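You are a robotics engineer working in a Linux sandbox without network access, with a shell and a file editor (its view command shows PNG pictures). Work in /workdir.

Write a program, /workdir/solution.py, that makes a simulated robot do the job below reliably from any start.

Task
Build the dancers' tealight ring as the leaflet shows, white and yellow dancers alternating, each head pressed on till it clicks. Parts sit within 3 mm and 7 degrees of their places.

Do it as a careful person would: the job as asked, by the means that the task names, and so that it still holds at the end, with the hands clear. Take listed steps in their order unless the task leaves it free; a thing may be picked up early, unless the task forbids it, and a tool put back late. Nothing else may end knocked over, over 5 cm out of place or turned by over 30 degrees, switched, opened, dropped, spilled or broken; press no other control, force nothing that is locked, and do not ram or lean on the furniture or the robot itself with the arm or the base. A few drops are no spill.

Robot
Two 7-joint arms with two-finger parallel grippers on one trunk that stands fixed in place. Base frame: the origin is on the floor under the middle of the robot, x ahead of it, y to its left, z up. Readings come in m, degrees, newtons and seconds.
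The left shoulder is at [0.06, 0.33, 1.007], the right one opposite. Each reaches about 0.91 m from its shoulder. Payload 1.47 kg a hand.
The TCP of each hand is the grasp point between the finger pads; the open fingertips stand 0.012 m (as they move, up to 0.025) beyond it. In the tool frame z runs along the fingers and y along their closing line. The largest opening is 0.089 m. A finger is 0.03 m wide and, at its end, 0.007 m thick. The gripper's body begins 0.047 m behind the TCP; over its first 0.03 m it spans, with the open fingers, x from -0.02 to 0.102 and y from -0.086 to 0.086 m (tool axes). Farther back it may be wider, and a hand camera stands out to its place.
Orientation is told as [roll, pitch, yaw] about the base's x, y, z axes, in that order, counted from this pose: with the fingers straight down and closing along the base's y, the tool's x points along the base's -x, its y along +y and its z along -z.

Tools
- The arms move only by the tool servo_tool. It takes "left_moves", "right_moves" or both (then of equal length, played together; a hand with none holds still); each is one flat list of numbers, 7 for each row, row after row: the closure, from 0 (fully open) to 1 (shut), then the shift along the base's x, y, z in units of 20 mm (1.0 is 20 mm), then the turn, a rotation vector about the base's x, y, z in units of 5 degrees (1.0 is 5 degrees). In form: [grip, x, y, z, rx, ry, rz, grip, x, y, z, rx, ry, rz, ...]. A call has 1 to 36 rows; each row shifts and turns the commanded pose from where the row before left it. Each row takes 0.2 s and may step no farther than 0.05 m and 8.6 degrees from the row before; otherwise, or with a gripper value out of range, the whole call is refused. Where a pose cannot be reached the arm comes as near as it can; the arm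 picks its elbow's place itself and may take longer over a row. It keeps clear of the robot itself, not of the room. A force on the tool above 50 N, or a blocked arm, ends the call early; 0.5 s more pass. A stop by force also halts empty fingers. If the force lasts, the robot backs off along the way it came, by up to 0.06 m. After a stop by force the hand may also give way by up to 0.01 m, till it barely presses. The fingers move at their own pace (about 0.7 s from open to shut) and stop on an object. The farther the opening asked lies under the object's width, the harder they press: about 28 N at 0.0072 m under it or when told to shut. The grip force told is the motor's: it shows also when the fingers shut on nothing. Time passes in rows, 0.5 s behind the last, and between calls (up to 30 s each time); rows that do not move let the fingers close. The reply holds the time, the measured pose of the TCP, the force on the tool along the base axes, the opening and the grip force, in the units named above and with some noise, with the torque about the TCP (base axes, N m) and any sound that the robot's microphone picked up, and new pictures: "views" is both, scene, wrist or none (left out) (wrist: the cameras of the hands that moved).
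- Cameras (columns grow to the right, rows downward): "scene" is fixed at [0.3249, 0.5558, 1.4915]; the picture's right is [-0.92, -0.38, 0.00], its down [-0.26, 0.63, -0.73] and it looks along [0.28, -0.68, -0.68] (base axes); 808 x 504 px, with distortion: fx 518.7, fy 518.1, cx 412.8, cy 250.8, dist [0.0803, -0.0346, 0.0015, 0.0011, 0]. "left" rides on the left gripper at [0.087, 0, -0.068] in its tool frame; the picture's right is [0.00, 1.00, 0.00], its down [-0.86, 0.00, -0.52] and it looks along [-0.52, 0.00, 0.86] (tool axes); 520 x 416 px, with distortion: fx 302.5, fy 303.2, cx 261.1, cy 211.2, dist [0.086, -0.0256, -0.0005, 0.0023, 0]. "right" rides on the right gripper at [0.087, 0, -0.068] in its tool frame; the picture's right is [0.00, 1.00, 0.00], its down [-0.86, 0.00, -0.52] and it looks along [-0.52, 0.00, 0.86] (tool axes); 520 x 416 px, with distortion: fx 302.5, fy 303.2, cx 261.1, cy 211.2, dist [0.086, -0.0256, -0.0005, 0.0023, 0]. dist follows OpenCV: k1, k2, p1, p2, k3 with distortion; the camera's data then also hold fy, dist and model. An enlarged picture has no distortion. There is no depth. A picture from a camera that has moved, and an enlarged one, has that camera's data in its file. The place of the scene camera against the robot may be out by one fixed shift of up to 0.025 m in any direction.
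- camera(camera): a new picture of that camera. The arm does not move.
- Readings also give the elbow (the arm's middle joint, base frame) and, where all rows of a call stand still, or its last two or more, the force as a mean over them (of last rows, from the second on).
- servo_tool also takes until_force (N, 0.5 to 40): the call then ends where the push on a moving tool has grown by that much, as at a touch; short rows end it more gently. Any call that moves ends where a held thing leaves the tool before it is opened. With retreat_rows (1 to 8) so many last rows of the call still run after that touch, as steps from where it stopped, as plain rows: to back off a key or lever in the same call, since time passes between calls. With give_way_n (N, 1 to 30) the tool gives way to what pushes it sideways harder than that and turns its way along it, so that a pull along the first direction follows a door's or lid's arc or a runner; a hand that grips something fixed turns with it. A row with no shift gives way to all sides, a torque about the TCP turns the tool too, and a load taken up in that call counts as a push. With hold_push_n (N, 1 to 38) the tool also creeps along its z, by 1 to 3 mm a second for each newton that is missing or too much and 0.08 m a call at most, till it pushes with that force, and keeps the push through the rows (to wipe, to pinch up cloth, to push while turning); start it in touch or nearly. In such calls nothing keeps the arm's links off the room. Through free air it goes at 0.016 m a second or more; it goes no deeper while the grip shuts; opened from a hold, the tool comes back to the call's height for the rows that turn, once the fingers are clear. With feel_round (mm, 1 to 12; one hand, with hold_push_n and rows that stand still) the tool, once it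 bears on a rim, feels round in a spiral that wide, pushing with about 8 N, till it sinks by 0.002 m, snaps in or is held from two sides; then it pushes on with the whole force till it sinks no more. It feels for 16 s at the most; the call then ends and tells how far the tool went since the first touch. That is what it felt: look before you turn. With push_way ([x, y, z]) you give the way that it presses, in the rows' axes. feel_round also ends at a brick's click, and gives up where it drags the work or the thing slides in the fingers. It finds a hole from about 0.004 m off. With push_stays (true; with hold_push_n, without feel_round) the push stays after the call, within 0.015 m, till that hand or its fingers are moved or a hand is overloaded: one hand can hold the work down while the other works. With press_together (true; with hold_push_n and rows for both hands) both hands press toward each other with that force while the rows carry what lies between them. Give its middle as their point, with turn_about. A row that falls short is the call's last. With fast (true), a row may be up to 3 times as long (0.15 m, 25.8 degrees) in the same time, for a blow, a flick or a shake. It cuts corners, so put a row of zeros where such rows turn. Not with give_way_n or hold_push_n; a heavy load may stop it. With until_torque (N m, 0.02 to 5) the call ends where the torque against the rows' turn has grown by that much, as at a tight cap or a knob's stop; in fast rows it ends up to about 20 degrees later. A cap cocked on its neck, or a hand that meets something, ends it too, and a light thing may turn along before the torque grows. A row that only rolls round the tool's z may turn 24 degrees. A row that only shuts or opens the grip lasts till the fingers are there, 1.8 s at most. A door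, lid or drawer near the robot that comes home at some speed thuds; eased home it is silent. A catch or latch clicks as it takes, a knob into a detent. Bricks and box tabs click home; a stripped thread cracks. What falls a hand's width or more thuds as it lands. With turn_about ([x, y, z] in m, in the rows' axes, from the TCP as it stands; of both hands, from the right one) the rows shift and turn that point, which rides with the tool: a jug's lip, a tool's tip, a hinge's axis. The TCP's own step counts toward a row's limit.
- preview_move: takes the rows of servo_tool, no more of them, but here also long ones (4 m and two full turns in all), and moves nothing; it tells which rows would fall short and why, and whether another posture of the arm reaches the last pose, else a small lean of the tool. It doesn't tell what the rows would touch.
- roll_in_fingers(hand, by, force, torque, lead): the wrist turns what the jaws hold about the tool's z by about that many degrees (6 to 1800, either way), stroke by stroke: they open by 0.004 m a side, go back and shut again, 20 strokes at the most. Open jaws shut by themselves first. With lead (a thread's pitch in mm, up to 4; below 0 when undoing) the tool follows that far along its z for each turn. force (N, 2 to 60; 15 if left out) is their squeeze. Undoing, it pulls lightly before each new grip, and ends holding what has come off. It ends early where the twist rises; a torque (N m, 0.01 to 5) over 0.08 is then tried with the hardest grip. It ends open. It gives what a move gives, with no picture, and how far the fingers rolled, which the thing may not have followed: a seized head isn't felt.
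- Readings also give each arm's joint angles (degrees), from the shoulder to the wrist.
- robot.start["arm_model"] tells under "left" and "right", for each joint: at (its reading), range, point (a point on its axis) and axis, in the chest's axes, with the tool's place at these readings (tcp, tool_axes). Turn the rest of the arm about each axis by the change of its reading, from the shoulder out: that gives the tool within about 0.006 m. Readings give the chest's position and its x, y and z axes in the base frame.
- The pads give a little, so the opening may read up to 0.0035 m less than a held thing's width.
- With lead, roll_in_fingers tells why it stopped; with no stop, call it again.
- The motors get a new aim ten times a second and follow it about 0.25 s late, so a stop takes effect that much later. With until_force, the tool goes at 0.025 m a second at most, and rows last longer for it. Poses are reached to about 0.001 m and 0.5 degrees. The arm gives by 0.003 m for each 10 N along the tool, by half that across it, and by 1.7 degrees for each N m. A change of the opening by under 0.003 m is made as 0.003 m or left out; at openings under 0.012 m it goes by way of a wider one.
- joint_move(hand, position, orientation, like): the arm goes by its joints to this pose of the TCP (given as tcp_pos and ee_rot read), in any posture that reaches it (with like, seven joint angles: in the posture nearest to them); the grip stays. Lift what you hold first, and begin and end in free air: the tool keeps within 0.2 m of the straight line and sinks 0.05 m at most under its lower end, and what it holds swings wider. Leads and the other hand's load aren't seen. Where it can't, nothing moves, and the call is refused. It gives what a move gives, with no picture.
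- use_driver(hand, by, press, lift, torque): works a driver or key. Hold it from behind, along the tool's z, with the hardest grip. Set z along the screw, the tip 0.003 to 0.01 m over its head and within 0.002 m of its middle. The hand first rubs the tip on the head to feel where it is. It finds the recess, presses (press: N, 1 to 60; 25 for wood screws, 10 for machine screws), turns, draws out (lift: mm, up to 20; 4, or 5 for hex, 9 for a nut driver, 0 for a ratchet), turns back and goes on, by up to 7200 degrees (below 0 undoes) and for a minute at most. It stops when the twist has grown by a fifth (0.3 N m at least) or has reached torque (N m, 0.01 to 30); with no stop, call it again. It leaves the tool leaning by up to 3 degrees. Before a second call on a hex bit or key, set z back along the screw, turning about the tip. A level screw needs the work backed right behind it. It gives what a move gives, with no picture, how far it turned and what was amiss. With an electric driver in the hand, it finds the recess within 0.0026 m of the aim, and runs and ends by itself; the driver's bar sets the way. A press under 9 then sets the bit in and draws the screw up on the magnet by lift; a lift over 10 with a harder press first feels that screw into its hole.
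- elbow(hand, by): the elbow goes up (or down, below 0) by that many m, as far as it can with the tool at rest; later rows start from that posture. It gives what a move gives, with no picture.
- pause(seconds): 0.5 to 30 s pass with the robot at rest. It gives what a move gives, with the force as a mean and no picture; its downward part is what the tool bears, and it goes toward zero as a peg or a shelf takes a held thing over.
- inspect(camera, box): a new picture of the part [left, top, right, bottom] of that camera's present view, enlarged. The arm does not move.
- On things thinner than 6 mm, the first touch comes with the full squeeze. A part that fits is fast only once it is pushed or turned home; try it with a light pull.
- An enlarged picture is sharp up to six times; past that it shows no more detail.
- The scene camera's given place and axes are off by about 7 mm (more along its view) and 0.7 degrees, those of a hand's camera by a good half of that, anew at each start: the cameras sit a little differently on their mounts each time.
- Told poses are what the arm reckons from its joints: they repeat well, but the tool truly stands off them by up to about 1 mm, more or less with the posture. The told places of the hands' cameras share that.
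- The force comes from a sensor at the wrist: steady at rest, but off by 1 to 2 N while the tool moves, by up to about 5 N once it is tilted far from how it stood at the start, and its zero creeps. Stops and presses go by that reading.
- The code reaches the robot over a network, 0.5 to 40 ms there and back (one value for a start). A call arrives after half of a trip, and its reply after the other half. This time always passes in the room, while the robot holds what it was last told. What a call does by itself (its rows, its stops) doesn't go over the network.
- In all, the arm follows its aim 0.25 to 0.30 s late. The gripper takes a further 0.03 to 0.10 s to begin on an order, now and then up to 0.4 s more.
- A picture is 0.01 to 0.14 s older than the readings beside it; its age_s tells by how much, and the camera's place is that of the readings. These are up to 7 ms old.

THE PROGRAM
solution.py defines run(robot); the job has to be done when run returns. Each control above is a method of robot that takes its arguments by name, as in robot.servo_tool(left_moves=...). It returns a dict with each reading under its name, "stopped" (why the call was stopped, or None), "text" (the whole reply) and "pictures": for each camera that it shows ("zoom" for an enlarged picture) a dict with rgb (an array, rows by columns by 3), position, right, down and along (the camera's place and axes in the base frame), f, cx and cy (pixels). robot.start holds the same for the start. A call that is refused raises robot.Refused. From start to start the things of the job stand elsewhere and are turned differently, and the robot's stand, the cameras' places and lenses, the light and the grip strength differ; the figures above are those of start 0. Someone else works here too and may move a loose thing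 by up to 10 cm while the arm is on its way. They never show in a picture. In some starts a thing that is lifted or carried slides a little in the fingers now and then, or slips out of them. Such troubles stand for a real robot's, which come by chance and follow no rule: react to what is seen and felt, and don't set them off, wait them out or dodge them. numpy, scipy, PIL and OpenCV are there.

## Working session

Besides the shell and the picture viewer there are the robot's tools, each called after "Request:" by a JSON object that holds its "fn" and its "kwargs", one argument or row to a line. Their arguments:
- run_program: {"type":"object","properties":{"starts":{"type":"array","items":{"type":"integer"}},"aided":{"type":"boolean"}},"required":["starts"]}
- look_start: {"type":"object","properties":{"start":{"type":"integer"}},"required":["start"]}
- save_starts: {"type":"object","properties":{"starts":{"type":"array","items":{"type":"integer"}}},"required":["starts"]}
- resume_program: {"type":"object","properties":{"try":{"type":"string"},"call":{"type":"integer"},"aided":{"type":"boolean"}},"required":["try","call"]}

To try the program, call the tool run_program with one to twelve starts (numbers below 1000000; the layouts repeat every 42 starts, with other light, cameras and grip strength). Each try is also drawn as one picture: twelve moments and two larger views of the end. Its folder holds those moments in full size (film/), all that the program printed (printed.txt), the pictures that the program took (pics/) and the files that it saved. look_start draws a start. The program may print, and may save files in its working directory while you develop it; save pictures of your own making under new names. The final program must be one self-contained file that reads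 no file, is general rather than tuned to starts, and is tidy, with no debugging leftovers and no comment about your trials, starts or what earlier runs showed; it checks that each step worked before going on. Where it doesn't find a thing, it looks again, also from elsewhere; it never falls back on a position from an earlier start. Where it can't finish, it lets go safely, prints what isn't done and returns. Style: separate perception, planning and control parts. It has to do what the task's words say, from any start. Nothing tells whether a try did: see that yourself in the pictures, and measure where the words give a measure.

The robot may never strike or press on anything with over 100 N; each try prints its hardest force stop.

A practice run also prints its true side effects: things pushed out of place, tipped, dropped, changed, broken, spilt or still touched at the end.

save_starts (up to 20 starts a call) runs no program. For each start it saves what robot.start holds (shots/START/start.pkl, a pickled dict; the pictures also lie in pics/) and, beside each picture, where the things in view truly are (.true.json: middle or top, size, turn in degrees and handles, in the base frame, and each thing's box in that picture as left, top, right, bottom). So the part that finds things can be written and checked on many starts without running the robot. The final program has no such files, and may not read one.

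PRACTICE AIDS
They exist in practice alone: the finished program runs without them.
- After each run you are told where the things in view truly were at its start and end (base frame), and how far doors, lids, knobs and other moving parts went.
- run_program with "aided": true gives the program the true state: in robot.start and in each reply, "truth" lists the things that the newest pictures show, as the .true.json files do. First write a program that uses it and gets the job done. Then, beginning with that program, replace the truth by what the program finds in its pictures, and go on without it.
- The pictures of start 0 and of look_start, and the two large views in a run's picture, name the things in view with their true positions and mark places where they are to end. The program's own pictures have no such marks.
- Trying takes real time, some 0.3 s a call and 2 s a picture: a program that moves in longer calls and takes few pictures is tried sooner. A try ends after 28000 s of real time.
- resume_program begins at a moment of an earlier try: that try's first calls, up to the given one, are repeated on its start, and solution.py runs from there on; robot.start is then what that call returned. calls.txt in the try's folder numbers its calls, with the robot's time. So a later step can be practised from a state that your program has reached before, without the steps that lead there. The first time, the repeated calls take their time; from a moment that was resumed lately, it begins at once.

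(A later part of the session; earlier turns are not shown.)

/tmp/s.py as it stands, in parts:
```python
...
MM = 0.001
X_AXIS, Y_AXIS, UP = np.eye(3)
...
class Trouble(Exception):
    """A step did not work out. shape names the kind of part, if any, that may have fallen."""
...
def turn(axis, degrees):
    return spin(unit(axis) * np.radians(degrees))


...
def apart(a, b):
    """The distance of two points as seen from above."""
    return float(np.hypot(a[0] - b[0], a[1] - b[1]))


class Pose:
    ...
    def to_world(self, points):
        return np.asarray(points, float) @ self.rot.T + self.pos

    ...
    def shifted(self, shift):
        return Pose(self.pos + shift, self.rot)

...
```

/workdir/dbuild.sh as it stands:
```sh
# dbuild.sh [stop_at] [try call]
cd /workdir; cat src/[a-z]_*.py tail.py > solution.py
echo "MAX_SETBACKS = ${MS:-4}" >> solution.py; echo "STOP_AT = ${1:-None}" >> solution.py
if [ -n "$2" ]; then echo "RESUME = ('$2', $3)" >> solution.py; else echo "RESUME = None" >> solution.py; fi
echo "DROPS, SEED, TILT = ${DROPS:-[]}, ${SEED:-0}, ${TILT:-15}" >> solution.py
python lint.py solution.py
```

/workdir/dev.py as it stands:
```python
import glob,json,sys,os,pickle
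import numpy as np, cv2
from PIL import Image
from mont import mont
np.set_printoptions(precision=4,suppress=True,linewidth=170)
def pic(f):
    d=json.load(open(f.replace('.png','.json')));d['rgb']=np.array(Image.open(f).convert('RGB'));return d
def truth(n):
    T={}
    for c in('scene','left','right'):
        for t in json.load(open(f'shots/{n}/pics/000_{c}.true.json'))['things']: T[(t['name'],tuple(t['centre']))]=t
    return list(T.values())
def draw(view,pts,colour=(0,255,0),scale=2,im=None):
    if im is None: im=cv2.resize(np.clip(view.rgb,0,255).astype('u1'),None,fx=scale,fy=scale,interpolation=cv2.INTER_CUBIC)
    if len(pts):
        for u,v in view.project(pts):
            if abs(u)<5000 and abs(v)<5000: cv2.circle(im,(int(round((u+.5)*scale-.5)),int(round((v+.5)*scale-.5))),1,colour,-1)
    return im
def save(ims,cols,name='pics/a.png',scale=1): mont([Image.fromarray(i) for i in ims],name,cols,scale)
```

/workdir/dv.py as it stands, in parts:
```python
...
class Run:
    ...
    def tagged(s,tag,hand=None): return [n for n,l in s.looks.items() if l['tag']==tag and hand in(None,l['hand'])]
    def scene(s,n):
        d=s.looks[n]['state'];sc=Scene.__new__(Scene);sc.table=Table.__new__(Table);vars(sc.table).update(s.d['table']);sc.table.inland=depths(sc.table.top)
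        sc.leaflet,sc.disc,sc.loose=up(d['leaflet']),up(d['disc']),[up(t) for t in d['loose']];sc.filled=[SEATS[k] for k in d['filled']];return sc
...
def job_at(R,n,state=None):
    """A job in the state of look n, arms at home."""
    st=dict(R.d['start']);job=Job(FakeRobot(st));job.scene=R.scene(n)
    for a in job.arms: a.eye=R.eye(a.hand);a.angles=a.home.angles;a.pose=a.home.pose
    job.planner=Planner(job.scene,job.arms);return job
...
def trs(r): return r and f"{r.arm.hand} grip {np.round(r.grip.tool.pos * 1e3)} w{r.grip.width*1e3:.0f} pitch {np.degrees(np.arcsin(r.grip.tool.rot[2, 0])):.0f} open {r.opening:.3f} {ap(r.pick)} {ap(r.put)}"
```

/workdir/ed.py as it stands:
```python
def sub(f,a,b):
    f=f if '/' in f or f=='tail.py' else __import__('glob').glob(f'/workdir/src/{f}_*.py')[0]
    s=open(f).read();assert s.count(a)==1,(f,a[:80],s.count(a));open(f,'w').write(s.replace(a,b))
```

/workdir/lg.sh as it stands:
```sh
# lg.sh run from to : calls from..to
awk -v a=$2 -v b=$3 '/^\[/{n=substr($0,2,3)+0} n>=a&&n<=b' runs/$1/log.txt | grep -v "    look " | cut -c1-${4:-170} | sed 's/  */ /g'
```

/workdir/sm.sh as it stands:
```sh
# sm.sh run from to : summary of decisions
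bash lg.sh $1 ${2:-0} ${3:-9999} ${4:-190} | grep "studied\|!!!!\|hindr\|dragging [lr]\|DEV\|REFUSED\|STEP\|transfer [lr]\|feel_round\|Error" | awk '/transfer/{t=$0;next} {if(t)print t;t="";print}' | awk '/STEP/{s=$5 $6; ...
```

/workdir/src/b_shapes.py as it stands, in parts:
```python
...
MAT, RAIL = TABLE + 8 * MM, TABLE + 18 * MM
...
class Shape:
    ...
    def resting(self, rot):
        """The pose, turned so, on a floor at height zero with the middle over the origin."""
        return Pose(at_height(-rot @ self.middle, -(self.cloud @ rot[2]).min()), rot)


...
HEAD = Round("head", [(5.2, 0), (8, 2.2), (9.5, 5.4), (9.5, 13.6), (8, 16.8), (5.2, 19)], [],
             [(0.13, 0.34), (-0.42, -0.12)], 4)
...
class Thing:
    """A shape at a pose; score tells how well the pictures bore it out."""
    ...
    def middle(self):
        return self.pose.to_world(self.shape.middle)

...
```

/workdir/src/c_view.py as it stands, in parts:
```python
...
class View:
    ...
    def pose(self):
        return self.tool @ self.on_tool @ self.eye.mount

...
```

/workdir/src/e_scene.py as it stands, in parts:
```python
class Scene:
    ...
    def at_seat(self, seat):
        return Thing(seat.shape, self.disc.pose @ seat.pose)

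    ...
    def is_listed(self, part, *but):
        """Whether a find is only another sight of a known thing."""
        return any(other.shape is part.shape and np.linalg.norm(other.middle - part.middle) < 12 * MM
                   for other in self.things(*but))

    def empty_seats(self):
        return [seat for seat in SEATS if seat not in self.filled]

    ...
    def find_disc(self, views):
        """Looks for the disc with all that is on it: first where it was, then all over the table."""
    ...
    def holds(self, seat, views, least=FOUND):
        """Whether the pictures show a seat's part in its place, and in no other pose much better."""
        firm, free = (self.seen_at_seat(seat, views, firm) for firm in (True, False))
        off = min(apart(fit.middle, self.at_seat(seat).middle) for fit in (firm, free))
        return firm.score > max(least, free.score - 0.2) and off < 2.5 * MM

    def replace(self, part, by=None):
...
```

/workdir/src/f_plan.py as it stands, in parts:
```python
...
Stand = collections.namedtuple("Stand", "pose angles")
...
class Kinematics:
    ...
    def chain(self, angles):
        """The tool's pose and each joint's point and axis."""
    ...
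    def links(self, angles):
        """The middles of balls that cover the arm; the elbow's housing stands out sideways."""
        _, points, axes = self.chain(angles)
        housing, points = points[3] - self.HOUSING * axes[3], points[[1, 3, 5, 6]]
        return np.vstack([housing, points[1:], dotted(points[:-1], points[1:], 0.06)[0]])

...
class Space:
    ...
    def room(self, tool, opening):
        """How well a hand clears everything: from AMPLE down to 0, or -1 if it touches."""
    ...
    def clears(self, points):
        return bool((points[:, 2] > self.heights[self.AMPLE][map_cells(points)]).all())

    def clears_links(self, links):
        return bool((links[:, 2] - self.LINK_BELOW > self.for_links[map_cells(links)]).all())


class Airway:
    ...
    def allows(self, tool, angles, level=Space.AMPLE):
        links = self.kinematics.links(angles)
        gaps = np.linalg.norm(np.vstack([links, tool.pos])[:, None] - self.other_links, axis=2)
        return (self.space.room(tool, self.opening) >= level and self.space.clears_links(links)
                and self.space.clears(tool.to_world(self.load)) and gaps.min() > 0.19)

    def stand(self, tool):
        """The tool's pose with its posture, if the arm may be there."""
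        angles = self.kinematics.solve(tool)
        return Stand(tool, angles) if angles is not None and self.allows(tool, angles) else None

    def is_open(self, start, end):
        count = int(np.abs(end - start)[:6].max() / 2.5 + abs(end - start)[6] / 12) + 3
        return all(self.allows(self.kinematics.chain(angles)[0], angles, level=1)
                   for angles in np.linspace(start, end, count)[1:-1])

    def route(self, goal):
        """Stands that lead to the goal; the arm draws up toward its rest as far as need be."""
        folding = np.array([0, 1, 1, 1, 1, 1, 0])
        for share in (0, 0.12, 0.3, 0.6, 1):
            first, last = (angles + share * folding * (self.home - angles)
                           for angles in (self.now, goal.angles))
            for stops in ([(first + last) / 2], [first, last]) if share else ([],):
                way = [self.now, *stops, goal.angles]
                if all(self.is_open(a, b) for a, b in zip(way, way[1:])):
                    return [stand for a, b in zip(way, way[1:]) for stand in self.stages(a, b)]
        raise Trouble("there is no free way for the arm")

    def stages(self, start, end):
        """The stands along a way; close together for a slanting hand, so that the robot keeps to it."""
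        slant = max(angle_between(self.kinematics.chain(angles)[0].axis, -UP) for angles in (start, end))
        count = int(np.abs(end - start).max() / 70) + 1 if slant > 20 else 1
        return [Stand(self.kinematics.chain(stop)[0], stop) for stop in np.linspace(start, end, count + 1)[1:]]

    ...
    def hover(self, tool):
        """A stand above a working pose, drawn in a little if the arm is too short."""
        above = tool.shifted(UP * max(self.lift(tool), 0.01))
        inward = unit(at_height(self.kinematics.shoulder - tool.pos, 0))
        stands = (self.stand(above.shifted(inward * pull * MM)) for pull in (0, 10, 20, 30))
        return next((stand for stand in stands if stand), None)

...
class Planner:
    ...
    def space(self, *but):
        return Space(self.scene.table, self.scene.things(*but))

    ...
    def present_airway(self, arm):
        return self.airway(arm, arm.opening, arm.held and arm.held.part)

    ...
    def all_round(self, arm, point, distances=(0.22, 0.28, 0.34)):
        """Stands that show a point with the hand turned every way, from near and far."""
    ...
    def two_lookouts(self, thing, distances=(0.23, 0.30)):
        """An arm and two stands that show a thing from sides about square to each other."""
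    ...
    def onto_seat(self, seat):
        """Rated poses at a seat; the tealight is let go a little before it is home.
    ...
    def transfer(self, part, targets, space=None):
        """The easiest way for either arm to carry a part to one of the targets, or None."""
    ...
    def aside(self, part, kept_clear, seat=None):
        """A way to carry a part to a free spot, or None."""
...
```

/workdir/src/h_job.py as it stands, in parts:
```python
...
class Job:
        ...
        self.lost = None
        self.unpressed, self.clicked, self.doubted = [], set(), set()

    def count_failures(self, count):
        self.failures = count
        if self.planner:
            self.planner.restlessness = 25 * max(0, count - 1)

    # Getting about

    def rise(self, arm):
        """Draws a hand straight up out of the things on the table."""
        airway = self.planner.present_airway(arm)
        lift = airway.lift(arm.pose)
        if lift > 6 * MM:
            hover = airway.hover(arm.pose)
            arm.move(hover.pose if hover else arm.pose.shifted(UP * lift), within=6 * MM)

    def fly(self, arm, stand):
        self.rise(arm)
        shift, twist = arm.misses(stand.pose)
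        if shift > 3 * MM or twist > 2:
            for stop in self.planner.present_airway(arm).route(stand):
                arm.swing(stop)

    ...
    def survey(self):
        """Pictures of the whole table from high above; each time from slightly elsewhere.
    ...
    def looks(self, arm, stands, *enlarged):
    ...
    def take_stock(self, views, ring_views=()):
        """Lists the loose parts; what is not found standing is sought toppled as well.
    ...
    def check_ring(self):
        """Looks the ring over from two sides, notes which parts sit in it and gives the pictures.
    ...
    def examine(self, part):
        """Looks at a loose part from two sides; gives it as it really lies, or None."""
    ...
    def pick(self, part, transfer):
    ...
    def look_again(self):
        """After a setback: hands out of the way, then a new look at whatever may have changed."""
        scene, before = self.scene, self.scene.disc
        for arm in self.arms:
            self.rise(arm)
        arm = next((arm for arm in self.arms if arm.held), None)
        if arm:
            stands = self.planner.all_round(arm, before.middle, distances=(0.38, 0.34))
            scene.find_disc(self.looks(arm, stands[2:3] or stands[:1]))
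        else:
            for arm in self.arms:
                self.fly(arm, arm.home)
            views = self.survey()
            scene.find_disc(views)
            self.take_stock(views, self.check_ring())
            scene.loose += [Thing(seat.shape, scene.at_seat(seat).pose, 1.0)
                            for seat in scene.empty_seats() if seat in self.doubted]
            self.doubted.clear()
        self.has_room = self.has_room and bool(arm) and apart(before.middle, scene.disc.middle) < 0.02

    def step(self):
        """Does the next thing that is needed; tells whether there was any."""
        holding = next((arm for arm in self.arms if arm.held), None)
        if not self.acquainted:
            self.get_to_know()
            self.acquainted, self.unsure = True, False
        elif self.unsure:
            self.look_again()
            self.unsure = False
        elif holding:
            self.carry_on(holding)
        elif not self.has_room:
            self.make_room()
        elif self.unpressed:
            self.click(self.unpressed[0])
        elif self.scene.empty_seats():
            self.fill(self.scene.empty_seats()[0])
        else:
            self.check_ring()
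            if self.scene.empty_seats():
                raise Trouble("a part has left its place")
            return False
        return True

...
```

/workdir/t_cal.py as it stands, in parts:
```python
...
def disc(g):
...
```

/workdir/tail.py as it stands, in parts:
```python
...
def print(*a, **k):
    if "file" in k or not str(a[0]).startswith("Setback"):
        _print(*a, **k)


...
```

```bash
cd /workdir; grep -a -B8 "no free way" runs/025_start133/log.txt runs/035_start176/log.txt | grep -av " look " | cut -c1-220
python - <<'E'
from ed import sub
sub('f','''        return Stand(tool, angles) if angles is not None and self.allows(tool, angles) else None
''','''        if angles is not None and self.allows(tool, angles) and self.way(self.home, angles):
            return Stand(tool, angles)
        return None
''')
sub('f','''"""The tool's pose with its posture, if the arm may be there."""''','''"""The tool's pose with its posture, if the arm may be there and can get there from its rest."""''')
sub('f','''    def route(self, goal):
        """Stands that lead to the goal; the arm draws up toward its rest as far as need be."""
        folding = np.array([0, 1, 1, 1, 1, 1, 0])
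        for share in (0, 0.12, 0.3, 0.6, 1):
            first, last = (angles + share * folding * (self.home - angles)
                           for angles in (self.now, goal.angles))
            for stops in ([(first + last) / 2], [first, last]) if share else ([],):
                way = [self.now, *stops, goal.angles]
                if all(self.is_open(a, b) for a, b in zip(way, way[1:])):
                    return [stand for a, b in zip(way, way[1:]) for stand in self.stages(a, b)]
        raise Trouble("there is no free way for the arm")
''','''    def way(self, start, end):
        """Postures that lead from one to another, drawn up toward the rest as far as need be; or None."""
        folding = np.array([0, 1, 1, 1, 1, 1, 0])
        for share in (0, 0.12, 0.3, 0.6, 1):
            first, last = (angles + share * folding * (self.home - angles) for angles in (start, end))
            for stops in ([(first + last) / 2], [first, last]) if share else ([],):
                way = [start, *stops, end]
                if all(self.is_open(a, b) for a, b in zip(way, way[1:])):
                    return way
        return None

    def route(self, goal):
        """Stands that lead to the goal, by way of the arm's rest if there is no nearer way."""
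        for stops in ([], [self.home]):
            ends = [self.now, *stops, goal.angles]
            ways = [self.way(start, end) for start, end in zip(ends, ends[1:])]
            if all(ways):
                return [stand for way in ways for a, b in zip(way, way[1:]) for stand in self.stages(a, b)]
        raise Trouble("there is no free way for the arm")
''')
sub('e','''        off = min(apart(fit.middle, self.at_seat(seat).middle) for fit in (firm, free))
        return firm.score > max(least, free.score - 0.2) and off < 2.5 * MM
''','''        place = self.at_seat(seat).middle
        astray = free.lean > 3 or max(apart(free.middle, place), free.middle[2] - place[2]) > 2 * MM
        return (firm.score > least and not (astray and free.score > firm.score + 0.2)
                and min(apart(fit.middle, place) for fit in (firm, free)) < 2.5 * MM)
''')
sub('h','''        arm = next((arm for arm in self.arms if arm.held), None)
        if arm:
            stands = self.planner.all_round(arm, before.middle, distances=(0.38, 0.34))
            scene.find_disc(self.looks(arm, stands[2:3] or stands[:1]))
        else:
            for arm in self.arms:
                self.fly(arm, arm.home)
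            views = self.survey()
            scene.find_disc(views)
            self.take_stock(views, self.check_ring())
            scene.loose += [Thing(seat.shape, scene.at_seat(seat).pose, 1.0)
                            for seat in scene.empty_seats() if seat in self.doubted]
            self.doubted.clear()
        self.has_room = self.has_room and bool(arm) and apart(before.middle, scene.disc.middle) < 0.02
''','''        holding = self.holding()
        if holding:
            stands = self.planner.all_round(holding, before.middle, distances=(0.38, 0.34))
            scene.find_disc(self.looks(holding, stands[2:3] or stands[:1]))
            self.has_room = self.has_room and apart(before.middle, scene.disc.middle) < 0.02
            return
        for arm in self.arms:
            self.fly(arm, arm.home)
        views = self.survey()
        scene.find_disc(views)
        self.take_stock(views, self.check_ring())
        for part in [scene.at_seat(seat) for seat in scene.empty_seats() if seat in self.doubted]:
            if not scene.is_listed(part):
                self.examine(part)
        self.doubted.clear()
        self.has_room = False
''')
sub('h','''        holding = next((arm for arm in self.arms if arm.held), None)
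        if not self.acquainted:''','''        holding = self.holding()
        if not self.acquainted:''')
sub('h','''    # Getting about
''','''    def holding(self):
        """The arm that holds a part, if any."""
        return next((arm for arm in self.arms if arm.held), None)

    # Getting about
''')
E
cat > x.py <<'E'
from dv import *
R=Run('036_start151')
n=min(R.looks,key=lambda m:abs(m-649));job=job_at(R,n);sc=job.scene;pl=job.planner
part=min(sc.loose,key=lambda t:apart(t.middle,(.483,-.29)))
part=Thing(HEAD,HEAD.resting(turn(UP,180)@turn(Y_AXIS,90)).shifted((.4833,-.2898,MAT)),.8)
for s in (1,-1):
    p=Thing(HEAD,HEAD.resting(turn(Y_AXIS,90*s)).shifted((.4833,-.2898,MAT)),.8);sc.loose=[p]
    seat=sc.empty_seats()[0]
    t0=time.time();print(trs(pl.transfer(p,pl.onto_seat(seat))),time.time()-t0)
    t0=time.time();print(trs(pl.aside(p,[sc.disc.middle],seat)),time.time()-t0)
    t0=time.time();pl.two_lookouts(p);print(time.time()-t0)
t0=time.time();pl.all_round(job.arms[0],sc.disc.middle);print(time.time()-t0)
E
python x.py
```

```text
runs/025_start133/log.txt-[587 1155.6] in_hand white dancer [0.577  0.0836 0.9045] lean 0.2 yaw 23.2 sc 0.59 | err [-1.  -0.4  0.5] tilt 0 yaw 23.0 change [-0.1 -0.2 -0.3] (0.1s)
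runs/025_start133/log.txt-[587 1155.6] follow_disc TROUBLE the disc is not where it was
runs/025_start133/log.txt-[587 1155.6] !!!! TROUBLE the disc is not where it was @ carry_on/_insert2/insert/aim/follow_disc
runs/025_start133/log.txt-[587 1155.6] ==== STEP filled 5 real 3265
runs/025_start133/log.txt-[588 1158.3]     . joint l   -> [0.5876 0.0966 1.033 ] F [ 0.3 -1.9  1.5] w 0.008  
runs/025_start133/log.txt-[589 1158.3] find_disc disc [0.5528 0.1396 0.749 ] lean 0.0 yaw 53.1 sc 0.51 | err [-0.2 -0.4  0. ] tilt 0 yaw -97.0 ; leaflet [0.7555 0.1258 0.8699] lean 0.0 yaw 13.3 sc 0.83 (0.1s)
runs/025_start133/log.txt-[589 1158.3] ==== STEP filled 5 real 3271
runs/025_start133/log.txt:[589 1158.3] !!!! TROUBLE there is no free way for the arm @ carry_on/unload/set_down/travel/fly/route
--
runs/035_start176/log.txt-[702  978.5] transfer left grip [-17.   0.  24.] pitch -30 open 0.039 [[ 0.479 -0.253  0.767] tilt 60 cam 1 c45] [[0.601 0.117 0.848] tilt 30 cam 80 c44] (1.1s)
runs/035_start176/log.txt-[702  978.5] transfer right grip [ 0.  0. 28.] pitch 0 open 0.039 [[ 0.492 -0.252  0.768] tilt 0 cam -0 c2] [[0.598 0.1   0.852] tilt 0 cam 65 c4] (0.1s)
runs/035_start176/log.txt-[702  978.5] transfer right grip [ 0.  0. 28.] pitch 0 open 0.039 [[ 0.552 -0.252  0.768] tilt 0 cam -90 c4] [[0.598 0.1   0.852] tilt 0 cam 80 c5] (0.1s)
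runs/035_start176/log.txt-[702  978.5] transfer left grip [ 0.  0. 28.] pitch 0 open 0.039 [[ 0.48  -0.07   0.776] tilt 0 cam -45 c2] [[0.598 0.1   0.852] tilt 0 cam -85 c3] (0.1s)
runs/035_start176/log.txt-[702  978.5] transfer left grip [-5.  0. 28.] pitch 0 open 0.039 [[ 0.427 -0.112  0.768] tilt 0 cam 180 c10] [[0.599 0.095 0.852] tilt 0 cam -70 c5] (1.0s)
runs/035_start176/log.txt-[702  978.5] transfer left grip [-17.   0.  24.] pitch -30 open 0.039 [[ 0.479 -0.253  0.767] tilt 60 cam 1 c53] [[ 0.471 -0.085  0.777] tilt 30 cam -120 c76] (0.5s)
runs/035_start176/log.txt-[703  983.4]     . servo l 2r g0.56 d[0. 0. 0.]  -> [0.2702 0.5002 1.1302] F [ 0.2  0.1 -0.3] w 0.0383  
runs/035_start176/log.txt-[704  985.0]     . joint r   -> [ 0.4798 -0.3252  1.1306] F [ 0.7 -0.2 -1. ] w 0.03  
runs/035_start176/log.txt:[704  985.0] !!!! TROUBLE there is no free way for the arm @ fill/put_aside/pick/travel/fly/route
None 1.7495088577270508
right grip [20.  0. 20.] w19 pitch 55 open 0.039 [[ 0.494 -0.29   0.778] tilt 35 cam -0 c21 lean 90 z 0.7575] [[ 0.474 -0.307  0.775] tilt 55 cam 60 c93 lean 0 z 0.7553] 1.678825855255127
0.1588904857635498
left grip [-17.   0.  24.] w19 pitch -30 open 0.039 [[ 0.469 -0.29   0.775] tilt 60 cam -0 c43 lean 90 z 0.7575] [[0.56  0.075 0.848] tilt 30 cam 23 c34 lean 0 z 0.8240] 4.626214027404785
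left grip [-17.   0.  24.] w19 pitch -30 open 0.039 [[ 0.469 -0.29   0.775] tilt 60 cam -0 c43 lean 90 z 0.7575] [[ 0.523 -0.223  0.777] tilt 30 cam 60 c72 lean 0 z 0.7535] 3.50441837310791
0.1492772102355957
0.10107922554016113
```

```bash
cd /workdir; cat > x.py <<'E'
from dv import *
R=Run('036_start151')
n=min(R.looks,key=lambda m:abs(m-649));job=job_at(R,n);sc=job.scene;pl=job.planner
p=Thing(HEAD,HEAD.resting(turn(Y_AXIS,-90)).shifted((.4833,-.2898,MAT)),.8);sc.loose=[p]
seat=sc.empty_seats()[0]
t=pl.transfer(p,pl.onto_seat(seat));print(trs(t));arm=t.arm;arm.opening=t.opening
aw=pl.present_airway(arm);print(np.round(t.pick.hover.angles),np.round(aw.home), t.pick.hover.pose.pos)
print(np.round(aw.way(aw.home,t.pick.hover.angles)))
w=aw.way(aw.home,t.pick.hover.angles)
for a,b in zip(w,w[1:]):
  for q in np.linspace(a,b,25):
    tool=aw.kinematics.chain(q)[0];links=aw.kinematics.links(q)
    print(np.round(tool.pos,3),round(np.linalg.norm(np.vstack([links, tool.pos])[:, None] - aw.other_links, axis=2).min(),3),aw.space.room(tool,aw.opening),aw.space.clears_links(links))
E
python x.py; grep -a "joint l" runs/036_start151/log.txt | sed -n '1,3p'; grep -n "joint angles" runs/036_start151/calls.txt | head -2; sed -n '614,617p' runs/036_start151/calls.txt | cut -c1-300
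```

```text
left grip [-17.   0.  24.] w19 pitch -30 open 0.039 [[ 0.469 -0.29   0.775] tilt 60 cam -0 c43 lean 90 z 0.7575] [[0.56  0.075 0.848] tilt 30 cam 23 c34 lean 0 z 0.8240]
[ 69.  46.   0.  80. -74.  57. 115.] [-39. -38.   0. 123.  -0.  95. -39.] [ 0.4581 -0.2731  0.8879]
[[-39. -38.   0. 123.  -0.  95. -39.]
 [-39. -38.   0. 123.  -0.  95. -39.]
 [ 69.  21.   0.  93. -52.  69. 115.]
 [ 69.  46.   0.  80. -74.  57. 115.]]
[0.27 0.5  1.13] 0.532 2 True
[0.27 0.5  1.13] 0.532 2 True
[0.27 0.5  1.13] 0.532 2 True
[0.27 0.5  1.13] 0.532 2 True
[0.27 0.5  1.13] 0.532 2 True
[0.27 0.5  1.13] 0.532 2 True
[0.27 0.5  1.13] 0.532 2 True
[0.27 0.5  1.13] 0.532 2 True
[0.27 0.5  1.13] 0.532 2 True
[0.27 0.5  1.13] 0.532 2 True
[0.27 0.5  1.13] 0.532 2 True
[0.27 0.5  1.13] 0.532 2 True
[0.27 0.5  1.13] 0.532 2 True
[0.27 0.5  1.13] 0.532 2 True
[0.27 0.5  1.13] 0.532 2 True
[0.27 0.5  1.13] 0.532 2 True
[0.27 0.5  1.13] 0.532 2 True
[0.27 0.5  1.13] 0.532 2 True
[0.27 0.5  1.13] 0.532 2 True
[0.27 0.5  1.13] 0.532 2 True
[0.27 0.5  1.13] 0.532 2 True
[0.27 0.5  1.13] 0.532 2 True
[0.27 0.5  1.13] 0.532 2 True
[0.27 0.5  1.13] 0.532 2 True
[0.27 0.5  1.13] 0.532 2 True
[0.27 0.5  1.13] 0.532 2 True
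[0.288 0.498 1.129] 0.544 2 True
[0.307 0.494 1.128] 0.556 2 True
[0.328 0.488 1.126] 0.567 2 True
[0.349 0.48  1.125] 0.577 2 True
[0.37  0.469 1.123] 0.585 2 True
[0.391 0.456 1.121] 0.592 2 True
[0.413 0.439 1.118] 0.597 2 True
[0.433 0.42  1.116] 0.601 2 True
[0.453 0.398 1.113] 0.604 2 True
[0.472 0.373 1.109] 0.605 2 True
[0.489 0.345 1.106] 0.593 2 True
[0.504 0.315 1.102] 0.563 2 True
[0.517 0.282 1.098] 0.532 2 True
[0.527 0.246 1.093] 0.5 2 True
[0.534 0.208 1.088] 0.467 2 True
[0.538 0.168 1.083] 0.43 2 True
[0.538 0.127 1.077] 0.392 2 True
[0.534 0.085 1.07 ] 0.351 2 True
[0.526 0.041 1.063] 0.311 2 True
[ 0.513 -0.002  1.056] 0.275 2 True
[ 0.496 -0.046  1.048] 0.243 2 True
[ 0.475 -0.089  1.04 ] 0.22 2 True
[ 0.449 -0.131  1.031] 0.21 2 True
[ 0.418 -0.171  1.021] 0.198 2 True
[ 0.418 -0.171  1.021] 0.198 2 True
[ 0.421 -0.176  1.017] 0.196 2 True
[ 0.424 -0.181  1.012] 0.195 2 True
[ 0.426 -0.185  1.008] 0.193 2 True
[ 0.429 -0.19   1.003] 0.192 2 True
[ 0.431 -0.195  0.998] 0.192 2 True
[ 0.433 -0.199  0.994] 0.191 2 True
[ 0.436 -0.204  0.989] 0.191 2 True
[ 0.438 -0.208  0.984] 0.192 2 True
[ 0.44  -0.213  0.978] 0.193 2 True
[ 0.442 -0.217  0.973] 0.194 2 True
[ 0.444 -0.222  0.968] 0.195 2 True
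[ 0.445 -0.226  0.962] 0.196 2 True
[ 0.447 -0.23   0.957] 0.197 2 True
[ 0.448 -0.234  0.951] 0.198 2 True
[ 0.45  -0.239  0.945] 0.2 2 True
[ 0.451 -0.243  0.939] 0.202 2 True
[ 0.452 -0.247  0.933] 0.204 2 True
[ 0.454 -0.251  0.927] 0.207 2 True
[ 0.455 -0.255  0.921] 0.21 2 True
[ 0.455 -0.258  0.914] 0.214 2 True
[ 0.456 -0.262  0.908] 0.218 2 True
[ 0.457 -0.266  0.901] 0.222 2 True
[ 0.458 -0.27   0.895] 0.227 2 True
[ 0.458 -0.273  0.888] 0.232 2 True
[  1    3.0]     . joint l   -> [0.2698 0.5002 1.1307] F [ 0.5  0.3 -0.2] w 0.0888  
[  4   10.0]     . joint l   -> [0.4009 0.3297 1.0965] F [0.2 0.3 0. ] w 0.0  
[  6   12.0]     . joint l   -> [0.6608 0.33   1.0967] F [0.1 0.1 0. ] w 0.0  
614 854.9 s servo_tool
615 855.8 s servo_tool
616 858.4 s joint_move
617 859.9 s servo_tool
```

```bash
cd /workdir; python - <<'E'
from ed import sub
sub('f','''and self.space.clears(tool.to_world(self.load)) and gaps.min() > 0.19)''','''and self.space.clears(tool.to_world(self.load)) and gaps.min() > 0.18 + 0.01 * level)''')
sub('f','''    def is_open(self, start, end):
        count = int(np.abs(end - start)[:6].max() / 2.5 + abs(end - start)[6] / 12) + 3
        return all(self.allows(self.kinematics.chain(angles)[0], angles, level=1)
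                   for angles in np.linspace(start, end, count)[1:-1])

    def way(self, start, end):''','''    def is_open(self, start, end, level):
        count = int(np.abs(end - start)[:6].max() / 2.5 + abs(end - start)[6] / 12) + 3
        return all(self.allows(self.kinematics.chain(angles)[0], angles, level)
                   for angles in np.linspace(start, end, count)[1:-1])

    def way(self, start, end, level=1):''')
sub('f','''if all(self.is_open(a, b) for a, b in zip(way, way[1:])):
                    return way''','''if all(self.is_open(a, b, level) for a, b in zip(way, way[1:])):
                    return way''')
sub('f','''        for stops in ([], [self.home]):
            ends = [self.now, *stops, goal.angles]
            ways = [self.way(start, end) for start, end in zip(ends, ends[1:])]''','''        for level, stops in itertools.product((1, 0), ([], [self.home])):
            ends = [self.now, *stops, goal.angles]
            ways = [self.way(start, end, level) for start, end in zip(ends, ends[1:])]''')
E
cat > x.py <<'E'
from dv import *
R=Run('036_start151')
n=min(R.looks,key=lambda m:abs(m-649));job=job_at(R,n);sc=job.scene;pl=job.planner
for s in (1,-1):
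    p=Thing(HEAD,HEAD.resting(turn(Y_AXIS,90*s)).shifted((.4833,-.2898,MAT)),.8);sc.loose=[p]
    seat=sc.empty_seats()[0]
    t0=time.time();print(trs(pl.transfer(p,pl.onto_seat(seat))),time.time()-t0)
    t0=time.time();print(trs(pl.aside(p,[sc.disc.middle],seat)),time.time()-t0)
for name in ('035_start140','035_start137'):
  R=Run(name)
  for n in R.tagged('examine')[1::4]:
    job=job_at(R,n);sc=job.scene;pl=job.planner;seat=sc.empty_seats()[0]
    p=max([t for t in sc.loose if t.shape is seat.shape] or [None],key=lambda t:t and t.score)
    if p:
        t0=time.time();r=trs(pl.transfer(p,pl.onto_seat(seat)));t1=time.time();pl.two_lookouts(p);print(p.shape.name,r and r[:60],round(t1-t0,1),round(time.time()-t1,1))
E
python x.py; sed -n '/def stages/,/def lift/p' src/f_plan.py
```

```text
None 1.8237898349761963
right grip [20.  0. 20.] w19 pitch 55 open 0.039 [[ 0.494 -0.29   0.778] tilt 35 cam -0 c21 lean 90 z 0.7575] [[ 0.474 -0.307  0.775] tilt 55 cam 60 c93 lean 0 z 0.7553] 1.4245712757110596
left grip [-17.   0.  24.] w19 pitch -30 open 0.039 [[ 0.469 -0.29   0.775] tilt 60 cam -0 c43 lean 90 z 0.7575] [[0.56  0.075 0.848] tilt 30 cam 23 c34 lean 0 z 0.8240] 3.126558303833008
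left grip [-17.   0.  24.] w19 pitch -30 open 0.039 [[ 0.469 -0.29   0.775] tilt 60 cam -0 c43 lean 90 z 0.7575] [[ 0.523 -0.223  0.777] tilt 30 cam 60 c72 lean 0 z 0.7535] 3.0997958183288574
holder right grip [ 0.  0. 35.] w46 pitch 0 open 0.066 [[ 0.628 -0. 0.2 0.2
tube right grip [ 0.  0. 68.] w53 pitch 0 open 0.073 [[ 0.559 -0. 0.1 0.2
white dancer left grip [ 0.  0. 82.] w8 pitch 0 open 0.028 [[0.625 0.255  0.3 0.1
yellow dancer left grip [ 0.  0. 82.] w8 pitch 0 open 0.028 [[0.558 0.234  0.3 0.1
yellow dancer None 0.0 0.1
yellow dancer left grip [ 0.  0. 82.] w8 pitch 0 open 0.028 [[0.52  0.416  0.0 0.1
yellow dancer right grip [ 0.  0. 82.] w8 pitch 0 open 0.028 [[0.519 0.126 0.3 0.1
head right grip [ 5.  0. 30.] w19 pitch 0 open 0.039 [[ 0.771 -0. 0.6 0.1
head right grip [ 0.  0. 28.] w19 pitch 0 open 0.039 [[ 0.573 -0. 0.1 0.2
head right grip [ 0.  0. 28.] w19 pitch 0 open 0.039 [[ 0.44  -0. 0.1 0.1
holder left grip [ 0.  0. 35.] w46 pitch 0 open 0.066 [[0.403 0.026 0.2 0.2
tube right grip [ 0.  0. 68.] w53 pitch 0 open 0.073 [[ 0.68  -0. 0.1 0.1
white dancer left grip [ 0.  0. 82.] w8 pitch 0 open 0.028 [[0.547 0.235  0.3 0.1
yellow dancer left grip [ 0.  0. 82.] w8 pitch 0 open 0.028 [[0.477 0.246  0.2 0.1
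yellow dancer left grip [ 0.  0. 82.] w8 pitch 0 open 0.028 [[0.616 0.223  0.2 0.1
head right grip [ 0.  0. 28.] w19 pitch 0 open 0.039 [[ 0.539 -0. 0.1 0.2
head left grip [ 0.  0. 28.] w19 pitch 0 open 0.039 [[ 0.405 -0.1 0.2 0.2
head right grip [ 0.  0. 28.] w19 pitch 0 open 0.039 [[ 0.519 -0. 0.1 0.2
    def stages(self, start, end):
        """The stands along a way; close together for a slanting hand, so that the robot keeps to it."""
        slant = max(angle_between(self.kinematics.chain(angles)[0].axis, -UP) for angles in (start, end))
        count = int(np.abs(end - start).max() / 70) + 1 if slant > 20 else 1
        return [Stand(self.kinematics.chain(stop)[0], stop) for stop in np.linspace(start, end, count + 1)[1:]]

    def lift(self, tool):
```

```bash
cd /workdir; bash sm.sh 036_start147 470 950 | cut -c1-190 | grep -v STEP | head -50
```

```text
[473 648.2] DEV DROP head at 0.69 [0.6576 0.0052 0.8813]
[474 649.8] !!!! TROUBLE DEV dropped head @ fill/_insert2
[503 694.0] studied head [0.6945 0.0707 0.7499] lean 90.0 yaw 72.5 sc 0.86 | err [-0.5 -0.3 -0.1] tilt 90 yaw -107.0 
[503 694.0] hindrances [] 
[503 694.0] !!!! TROUBLE no hand can take the head @ fill/unblock
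[533 743.1] studied head [0.6947 0.0713 0.7504] lean 90.0 yaw 71.8 sc 0.85 | err [-0.3 0.3 0.4] tilt 90 yaw -107.0 
[537 749.1] studied head [0.6921 0.0754 0.7576] lean 90.0 yaw -19.6 sc 0.54 | err [-2.9 4.4 7.6] tilt 90 yaw -107.0 
[541 754.1] studied head [0.6948 0.0707 0.75 ] lean 90.0 yaw 72.8 sc 0.85 | err [-0.2 -0.3 0. ] tilt 90 yaw -107.0 
[549 768.7] studied head [0.6948 0.0708 0.7495] lean 90.0 yaw 73.7 sc 0.86 | err [-0.2 -0.2 -0.5] tilt 90 yaw -107.0 
[556 780.5] studied head [ 0.7435 -0.1463 0.7493] lean 0.0 yaw -2.1 sc 0.86 | err [-0.5 0.7 0.3] tilt 0 yaw 1.0 
[556 780.5] transfer right grip [ 0. 0. 28.] pitch 0 open 0.039 [[ 0.743 -0.146 0.768] tilt 0 cam 13 c13] [[0.558 0.129 0.852] tilt 0 cam 31 c3] 
[589 821.0] studied head [ 0.4457 -0.0075 0.7498] lean 0.0 yaw -2.4 sc 0.85 | err [-0.3 0.5 0.8] tilt 0 yaw 125.0 
[589 821.0] transfer right grip [ 0. 0. 28.] pitch 0 open 0.039 [[ 0.446 -0.007 0.768] tilt 0 cam 73 c1] [[0.559 0.023 0.852] tilt 0 cam 61 c1] 
[622 859.5] studied head [ 0.4472 -0.0577 0.7494] lean 0.2 yaw 2.4 sc 0.85 | err [0.2 0.3 0.4] tilt 0 yaw -62.0 
[622 859.5] transfer left grip [ 0. 0. 28.] pitch 0 open 0.039 [[ 0.447 -0.058 0.768] tilt 0 cam -43 c1] [[0.618 0.131 0.852] tilt 0 cam -89 c2] 
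[635 877.6] DEV DROP head at 0.14 [ 0.474 -0.0378 0.8819]
[636 878.7] !!!! TROUBLE DEV dropped head @ fill/_insert2
[664 919.1] studied head [0.6914 0.0915 0.7888] lean 0.2 yaw -0.9 sc -0.00 | err [-3.6 20.5 38.8] tilt 90 yaw -107.0 
[668 923.1] studied head [0.695 0.0706 0.7505] lean 90.0 yaw 72.3 sc 0.84 | err [ 0. -0.4 0.5] tilt 90 yaw -107.0 
[673 931.1] studied head [ 0.5693 -0.1795 0.7563] lean 0.0 yaw 0.1 sc 0.79 | err [-0.7 0.5 -0.7] tilt 0 yaw -90.0 
[673 931.1] transfer right grip [ 5. 0. 30.] pitch 15 open 0.039 [[ 0.564 -0.181 0.777] tilt 15 cam 15 c9] [[0.614 0.127 0.854] tilt 15 cam 31 c12] 
[708 976.5] studied head [0.527 0.3821 0.7664] lean 90.0 yaw 151.2 sc 0.27 | err [-31. 253.1 -67.6] tilt 0 yaw 19.0 
[712 983.7] studied head [0.6952 0.2473 0.7475] lean 90.0 yaw -1.2 sc 0.33 | err [ 77.2 118.3 -86.5] tilt 0 yaw -72.0 
[716 988.7] studied head [0.5391 0.4153 0.7504] lean 90.0 yaw 3.7 sc 0.28 | err [-18.9 286.3 -83.6] tilt 0 yaw 19.0 
[721 998.8] studied head [ 0.6952 -0.2642 0.7489] lean 90.0 yaw -22.5 sc 0.29 | err [ 136.2 -287.2 -85.1] tilt 0 yaw 114.0 
[721 998.8] !!!! TROUBLE no loose head is in sight @ fill/choose
[749 1042.4] studied head [0.5463 0.4152 0.7496] lean 90.0 yaw -8.8 sc 0.27 | err [-11.7 286.2 -84.4] tilt 0 yaw 19.0 
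[754 1049.5] studied head [0.6946 0.071 0.7499] lean 90.0 yaw 72.0 sc 0.86 | err [-0.4 -0. -0.1] tilt 90 yaw -107.0 
[754 1049.5] hindrances [] 
[754 1049.5] !!!! TROUBLE no hand can take the head @ fill/unblock
[784 1102.1] studied head [0.695 0.07 0.7483] lean 0.1 yaw 0.2 sc 0.00 | err [ 0. -1. -1.7] tilt 90 yaw -107.0 
[788 1107.7] studied head [0.6946 0.0706 0.7497] lean 90.0 yaw 72.3 sc 0.82 | err [-0.4 -0.4 -0.3] tilt 90 yaw -107.0 
[792 1112.1] studied head [0.6946 0.0708 0.7493] lean 90.0 yaw 72.4 sc 0.83 | err [-0.4 -0.2 -0.7] tilt 90 yaw -107.0 
[796 1117.9] studied head [0.6569 0.3789 0.7665] lean 90.0 yaw 8.1 sc 0.26 | err [ 38.9 249.9 -67.5] tilt 0 yaw -72.0 
[800 1124.2] studied head [0.6942 0.2456 0.7495] lean 90.0 yaw -78.0 sc 0.26 | err [ 76.2 116.6 -84.5] tilt 0 yaw -72.0 
[804 1129.3] studied head [0.6851 0.383 0.7588] lean 90.0 yaw -1.4 sc 0.35 | err [ 67.1 254. -75.2] tilt 0 yaw -72.0 
[809 1137.0] studied head [ 0.507 -0.2645 0.748 ] lean 90.0 yaw -0.6 sc 0.31 | err [ -52. -287.5 -86. ] tilt 0 yaw 114.0 
[809 1137.0] !!!! TROUBLE no loose head is in sight @ fill/choose
[838 1184.0] studied head [0.6948 0.0711 0.7505] lean 90.0 yaw 73.2 sc 0.85 | err [-0.2 0.1 0.5] tilt 90 yaw -107.0 
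[844 1195.0] studied head [0.5158 0.3807 0.7501] lean 0.0 yaw 1.2 sc 0.29 | err [-42.2 251.7 -83.9] tilt 0 yaw 19.0 
[849 1202.7] studied head [0.6925 0.2451 0.7475] lean 90.0 yaw 13.7 sc 0.35 | err [ 74.5 116.1 -86.5] tilt 0 yaw -72.0 
[856 1211.7] studied head [ 0.5068 -0.2655 0.7492] lean 90.0 yaw -81.0 sc 0.36 | err [ -52.2 -288.5 -84.8] tilt 0 yaw 114.0 
[860 1218.1] studied head [ 0.6954 -0.0938 0.7421] lean 0.2 yaw 0.0 sc 0.24 | err [ 0.4 -164.8 -7.9] tilt 90 yaw -107.0 
[865 1231.9] studied head [0.6859 0.3638 0.7564] lean 90.0 yaw 90.0 sc 0.26 | err [ 67.9 234.8 -77.6] tilt 0 yaw -72.0 
[865 1231.9] !!!! TROUBLE no loose head is in sight @ fill/choose
[895 1279.9] studied head [0.6944 0.0711 0.7491] lean 90.0 yaw 72.6 sc 0.84 | err [-0.6 0.1 -0.9] tilt 90 yaw -107.0 
[900 1288.7] studied head [ 0.508 -0.2653 0.7488] lean 90.0 yaw -75.1 sc 0.35 | err [ -51. -288.3 -85.2] tilt 0 yaw 114.0 
[905 1298.8] studied head [0.6851 0.2521 0.7577] lean 90.0 yaw 14.4 sc 0.27 | err [ 67.1 123.1 -76.3] tilt 0 yaw -72.0 
[910 1308.7] studied head [ 0.6934 -0.0951 0.7484] lean 90.0 yaw -33.5 sc 0.25 | err [ -1.6 -166.1 -1.6] tilt 90 yaw -107.0 
[915 1318.8] studied head [0.5443 0.4169 0.7552] lean 180.0 yaw -3.0 sc 0.24 | err [-13.7 287.9 -78.8] tilt 0 yaw 19.0 
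```

```bash
cd /workdir; MS=8 bash dbuild.sh None 036_start151 600; tail -4 solution.py
```

```text
MAX_SETBACKS = 8
STOP_AT = None
RESUME = ('036_start151', 600)
DROPS, SEED, TILT = [], 0, 15
```

Request:
{"fn": "resume_program", "kwargs": {
  "try": "036_start151",
  "call": 600,
  "aided": true
}}

```text
start 151: the program ran to its end; ended at 1374 s after 333 calls; force stops 0; side effects: none; picture: runs/037_start151/film.png
truly, at the start (base frame, m): slotted disc middle [0.566, 0.011, 0.749], turned -97.0 degrees; dancer middle [0.454, 0.332, 0.791], turned -89.0 degrees; dancer middle [0.524, 0.334, 0.791], turned -89.0 degrees; dancer middle [0.594, 0.335, 0.791], turned -89.0 degrees; dancer middle [0.597, 0.245, 0.791], turned -89.0 degrees; dancer middle [0.527, 0.244, 0.791], turned -89.0 degrees; dancer middle [0.457, 0.242, 0.791], turned -89.0 degrees; brass holder middle [0.407, -0.058, 0.752], turned 55.0 degrees; battery tealight middle [0.402, -0.173, 0.763], turned 34.0 degrees; clear tube shade middle [0.409, -0.259, 0.777], turned 25.0 degrees; bead head middle [0.681, -0.208, 0.749], turned -152.0 degrees; bead head middle [0.591, -0.353, 0.749], turned 75.0 degrees; bead head middle [0.705, -0.276, 0.749], turned 114.0 degrees; bead head middle [0.52, -0.17, 0.757], turned -90.0 degrees; bead head middle [0.52, -0.23, 0.757], turned -90.0 degrees; bead head middle [0.522, -0.413, 0.749], turned -30.0 degrees
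truly, at the end (base frame, m): slotted disc middle [0.567, 0.011, 0.749], turned -97.0 degrees; dancer middle [0.604, 0.06, 0.791], turned -37.0 degrees; dancer middle [0.544, 0.067, 0.791], turned 24.0 degrees; dancer middle [0.591, -0.045, 0.791], turned 23.0 degrees; dancer middle [0.628, 0.004, 0.791], turned -96.0 degrees; dancer middle [0.507, 0.019, 0.791], turned -97.0 degrees; dancer middle [0.53, -0.037, 0.791], turned 143.0 degrees; brass holder middle [0.567, 0.011, 0.76], turned 59.0 degrees; battery tealight middle [0.568, 0.012, 0.775], turned 12.0 degrees; clear tube shade middle [0.567, 0.012, 0.795], turned 43.0 degrees; bead head middle [0.544, 0.067, 0.834], turned -112.0 degrees; bead head middle [0.507, 0.019, 0.834], turned 11.0 degrees; bead head middle [0.591, -0.045, 0.834], turned 135.0 degrees; bead head middle [0.628, 0.004, 0.834], turned -81.0 degrees; bead head middle [0.53, -0.037, 0.834], turned 29.0 degrees; bead head middle [0.604, 0.06, 0.834], turned 36.0 degrees
The ring is built.
filled 15 calls 933 clock 1373.5 real 1613
```

```bash
cd /workdir; grep -a '!!!!' runs/037_start151/log.txt | cut -c1-150; cp -r src src_bak_038; MS=14 DROPS="[[3,4,5,6,7,8],[9,10,11,12,13,14]]" SEED=7 TILT=6 bash dbuild.sh None
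```

```text
[773 1090.2] !!!! TROUBLE the head is not where it was @ fill/pick/confirmed
[829 1188.8] !!!! TROUBLE the disc is not where it was @ fill/_insert2/insert/aim/follow_disc
```

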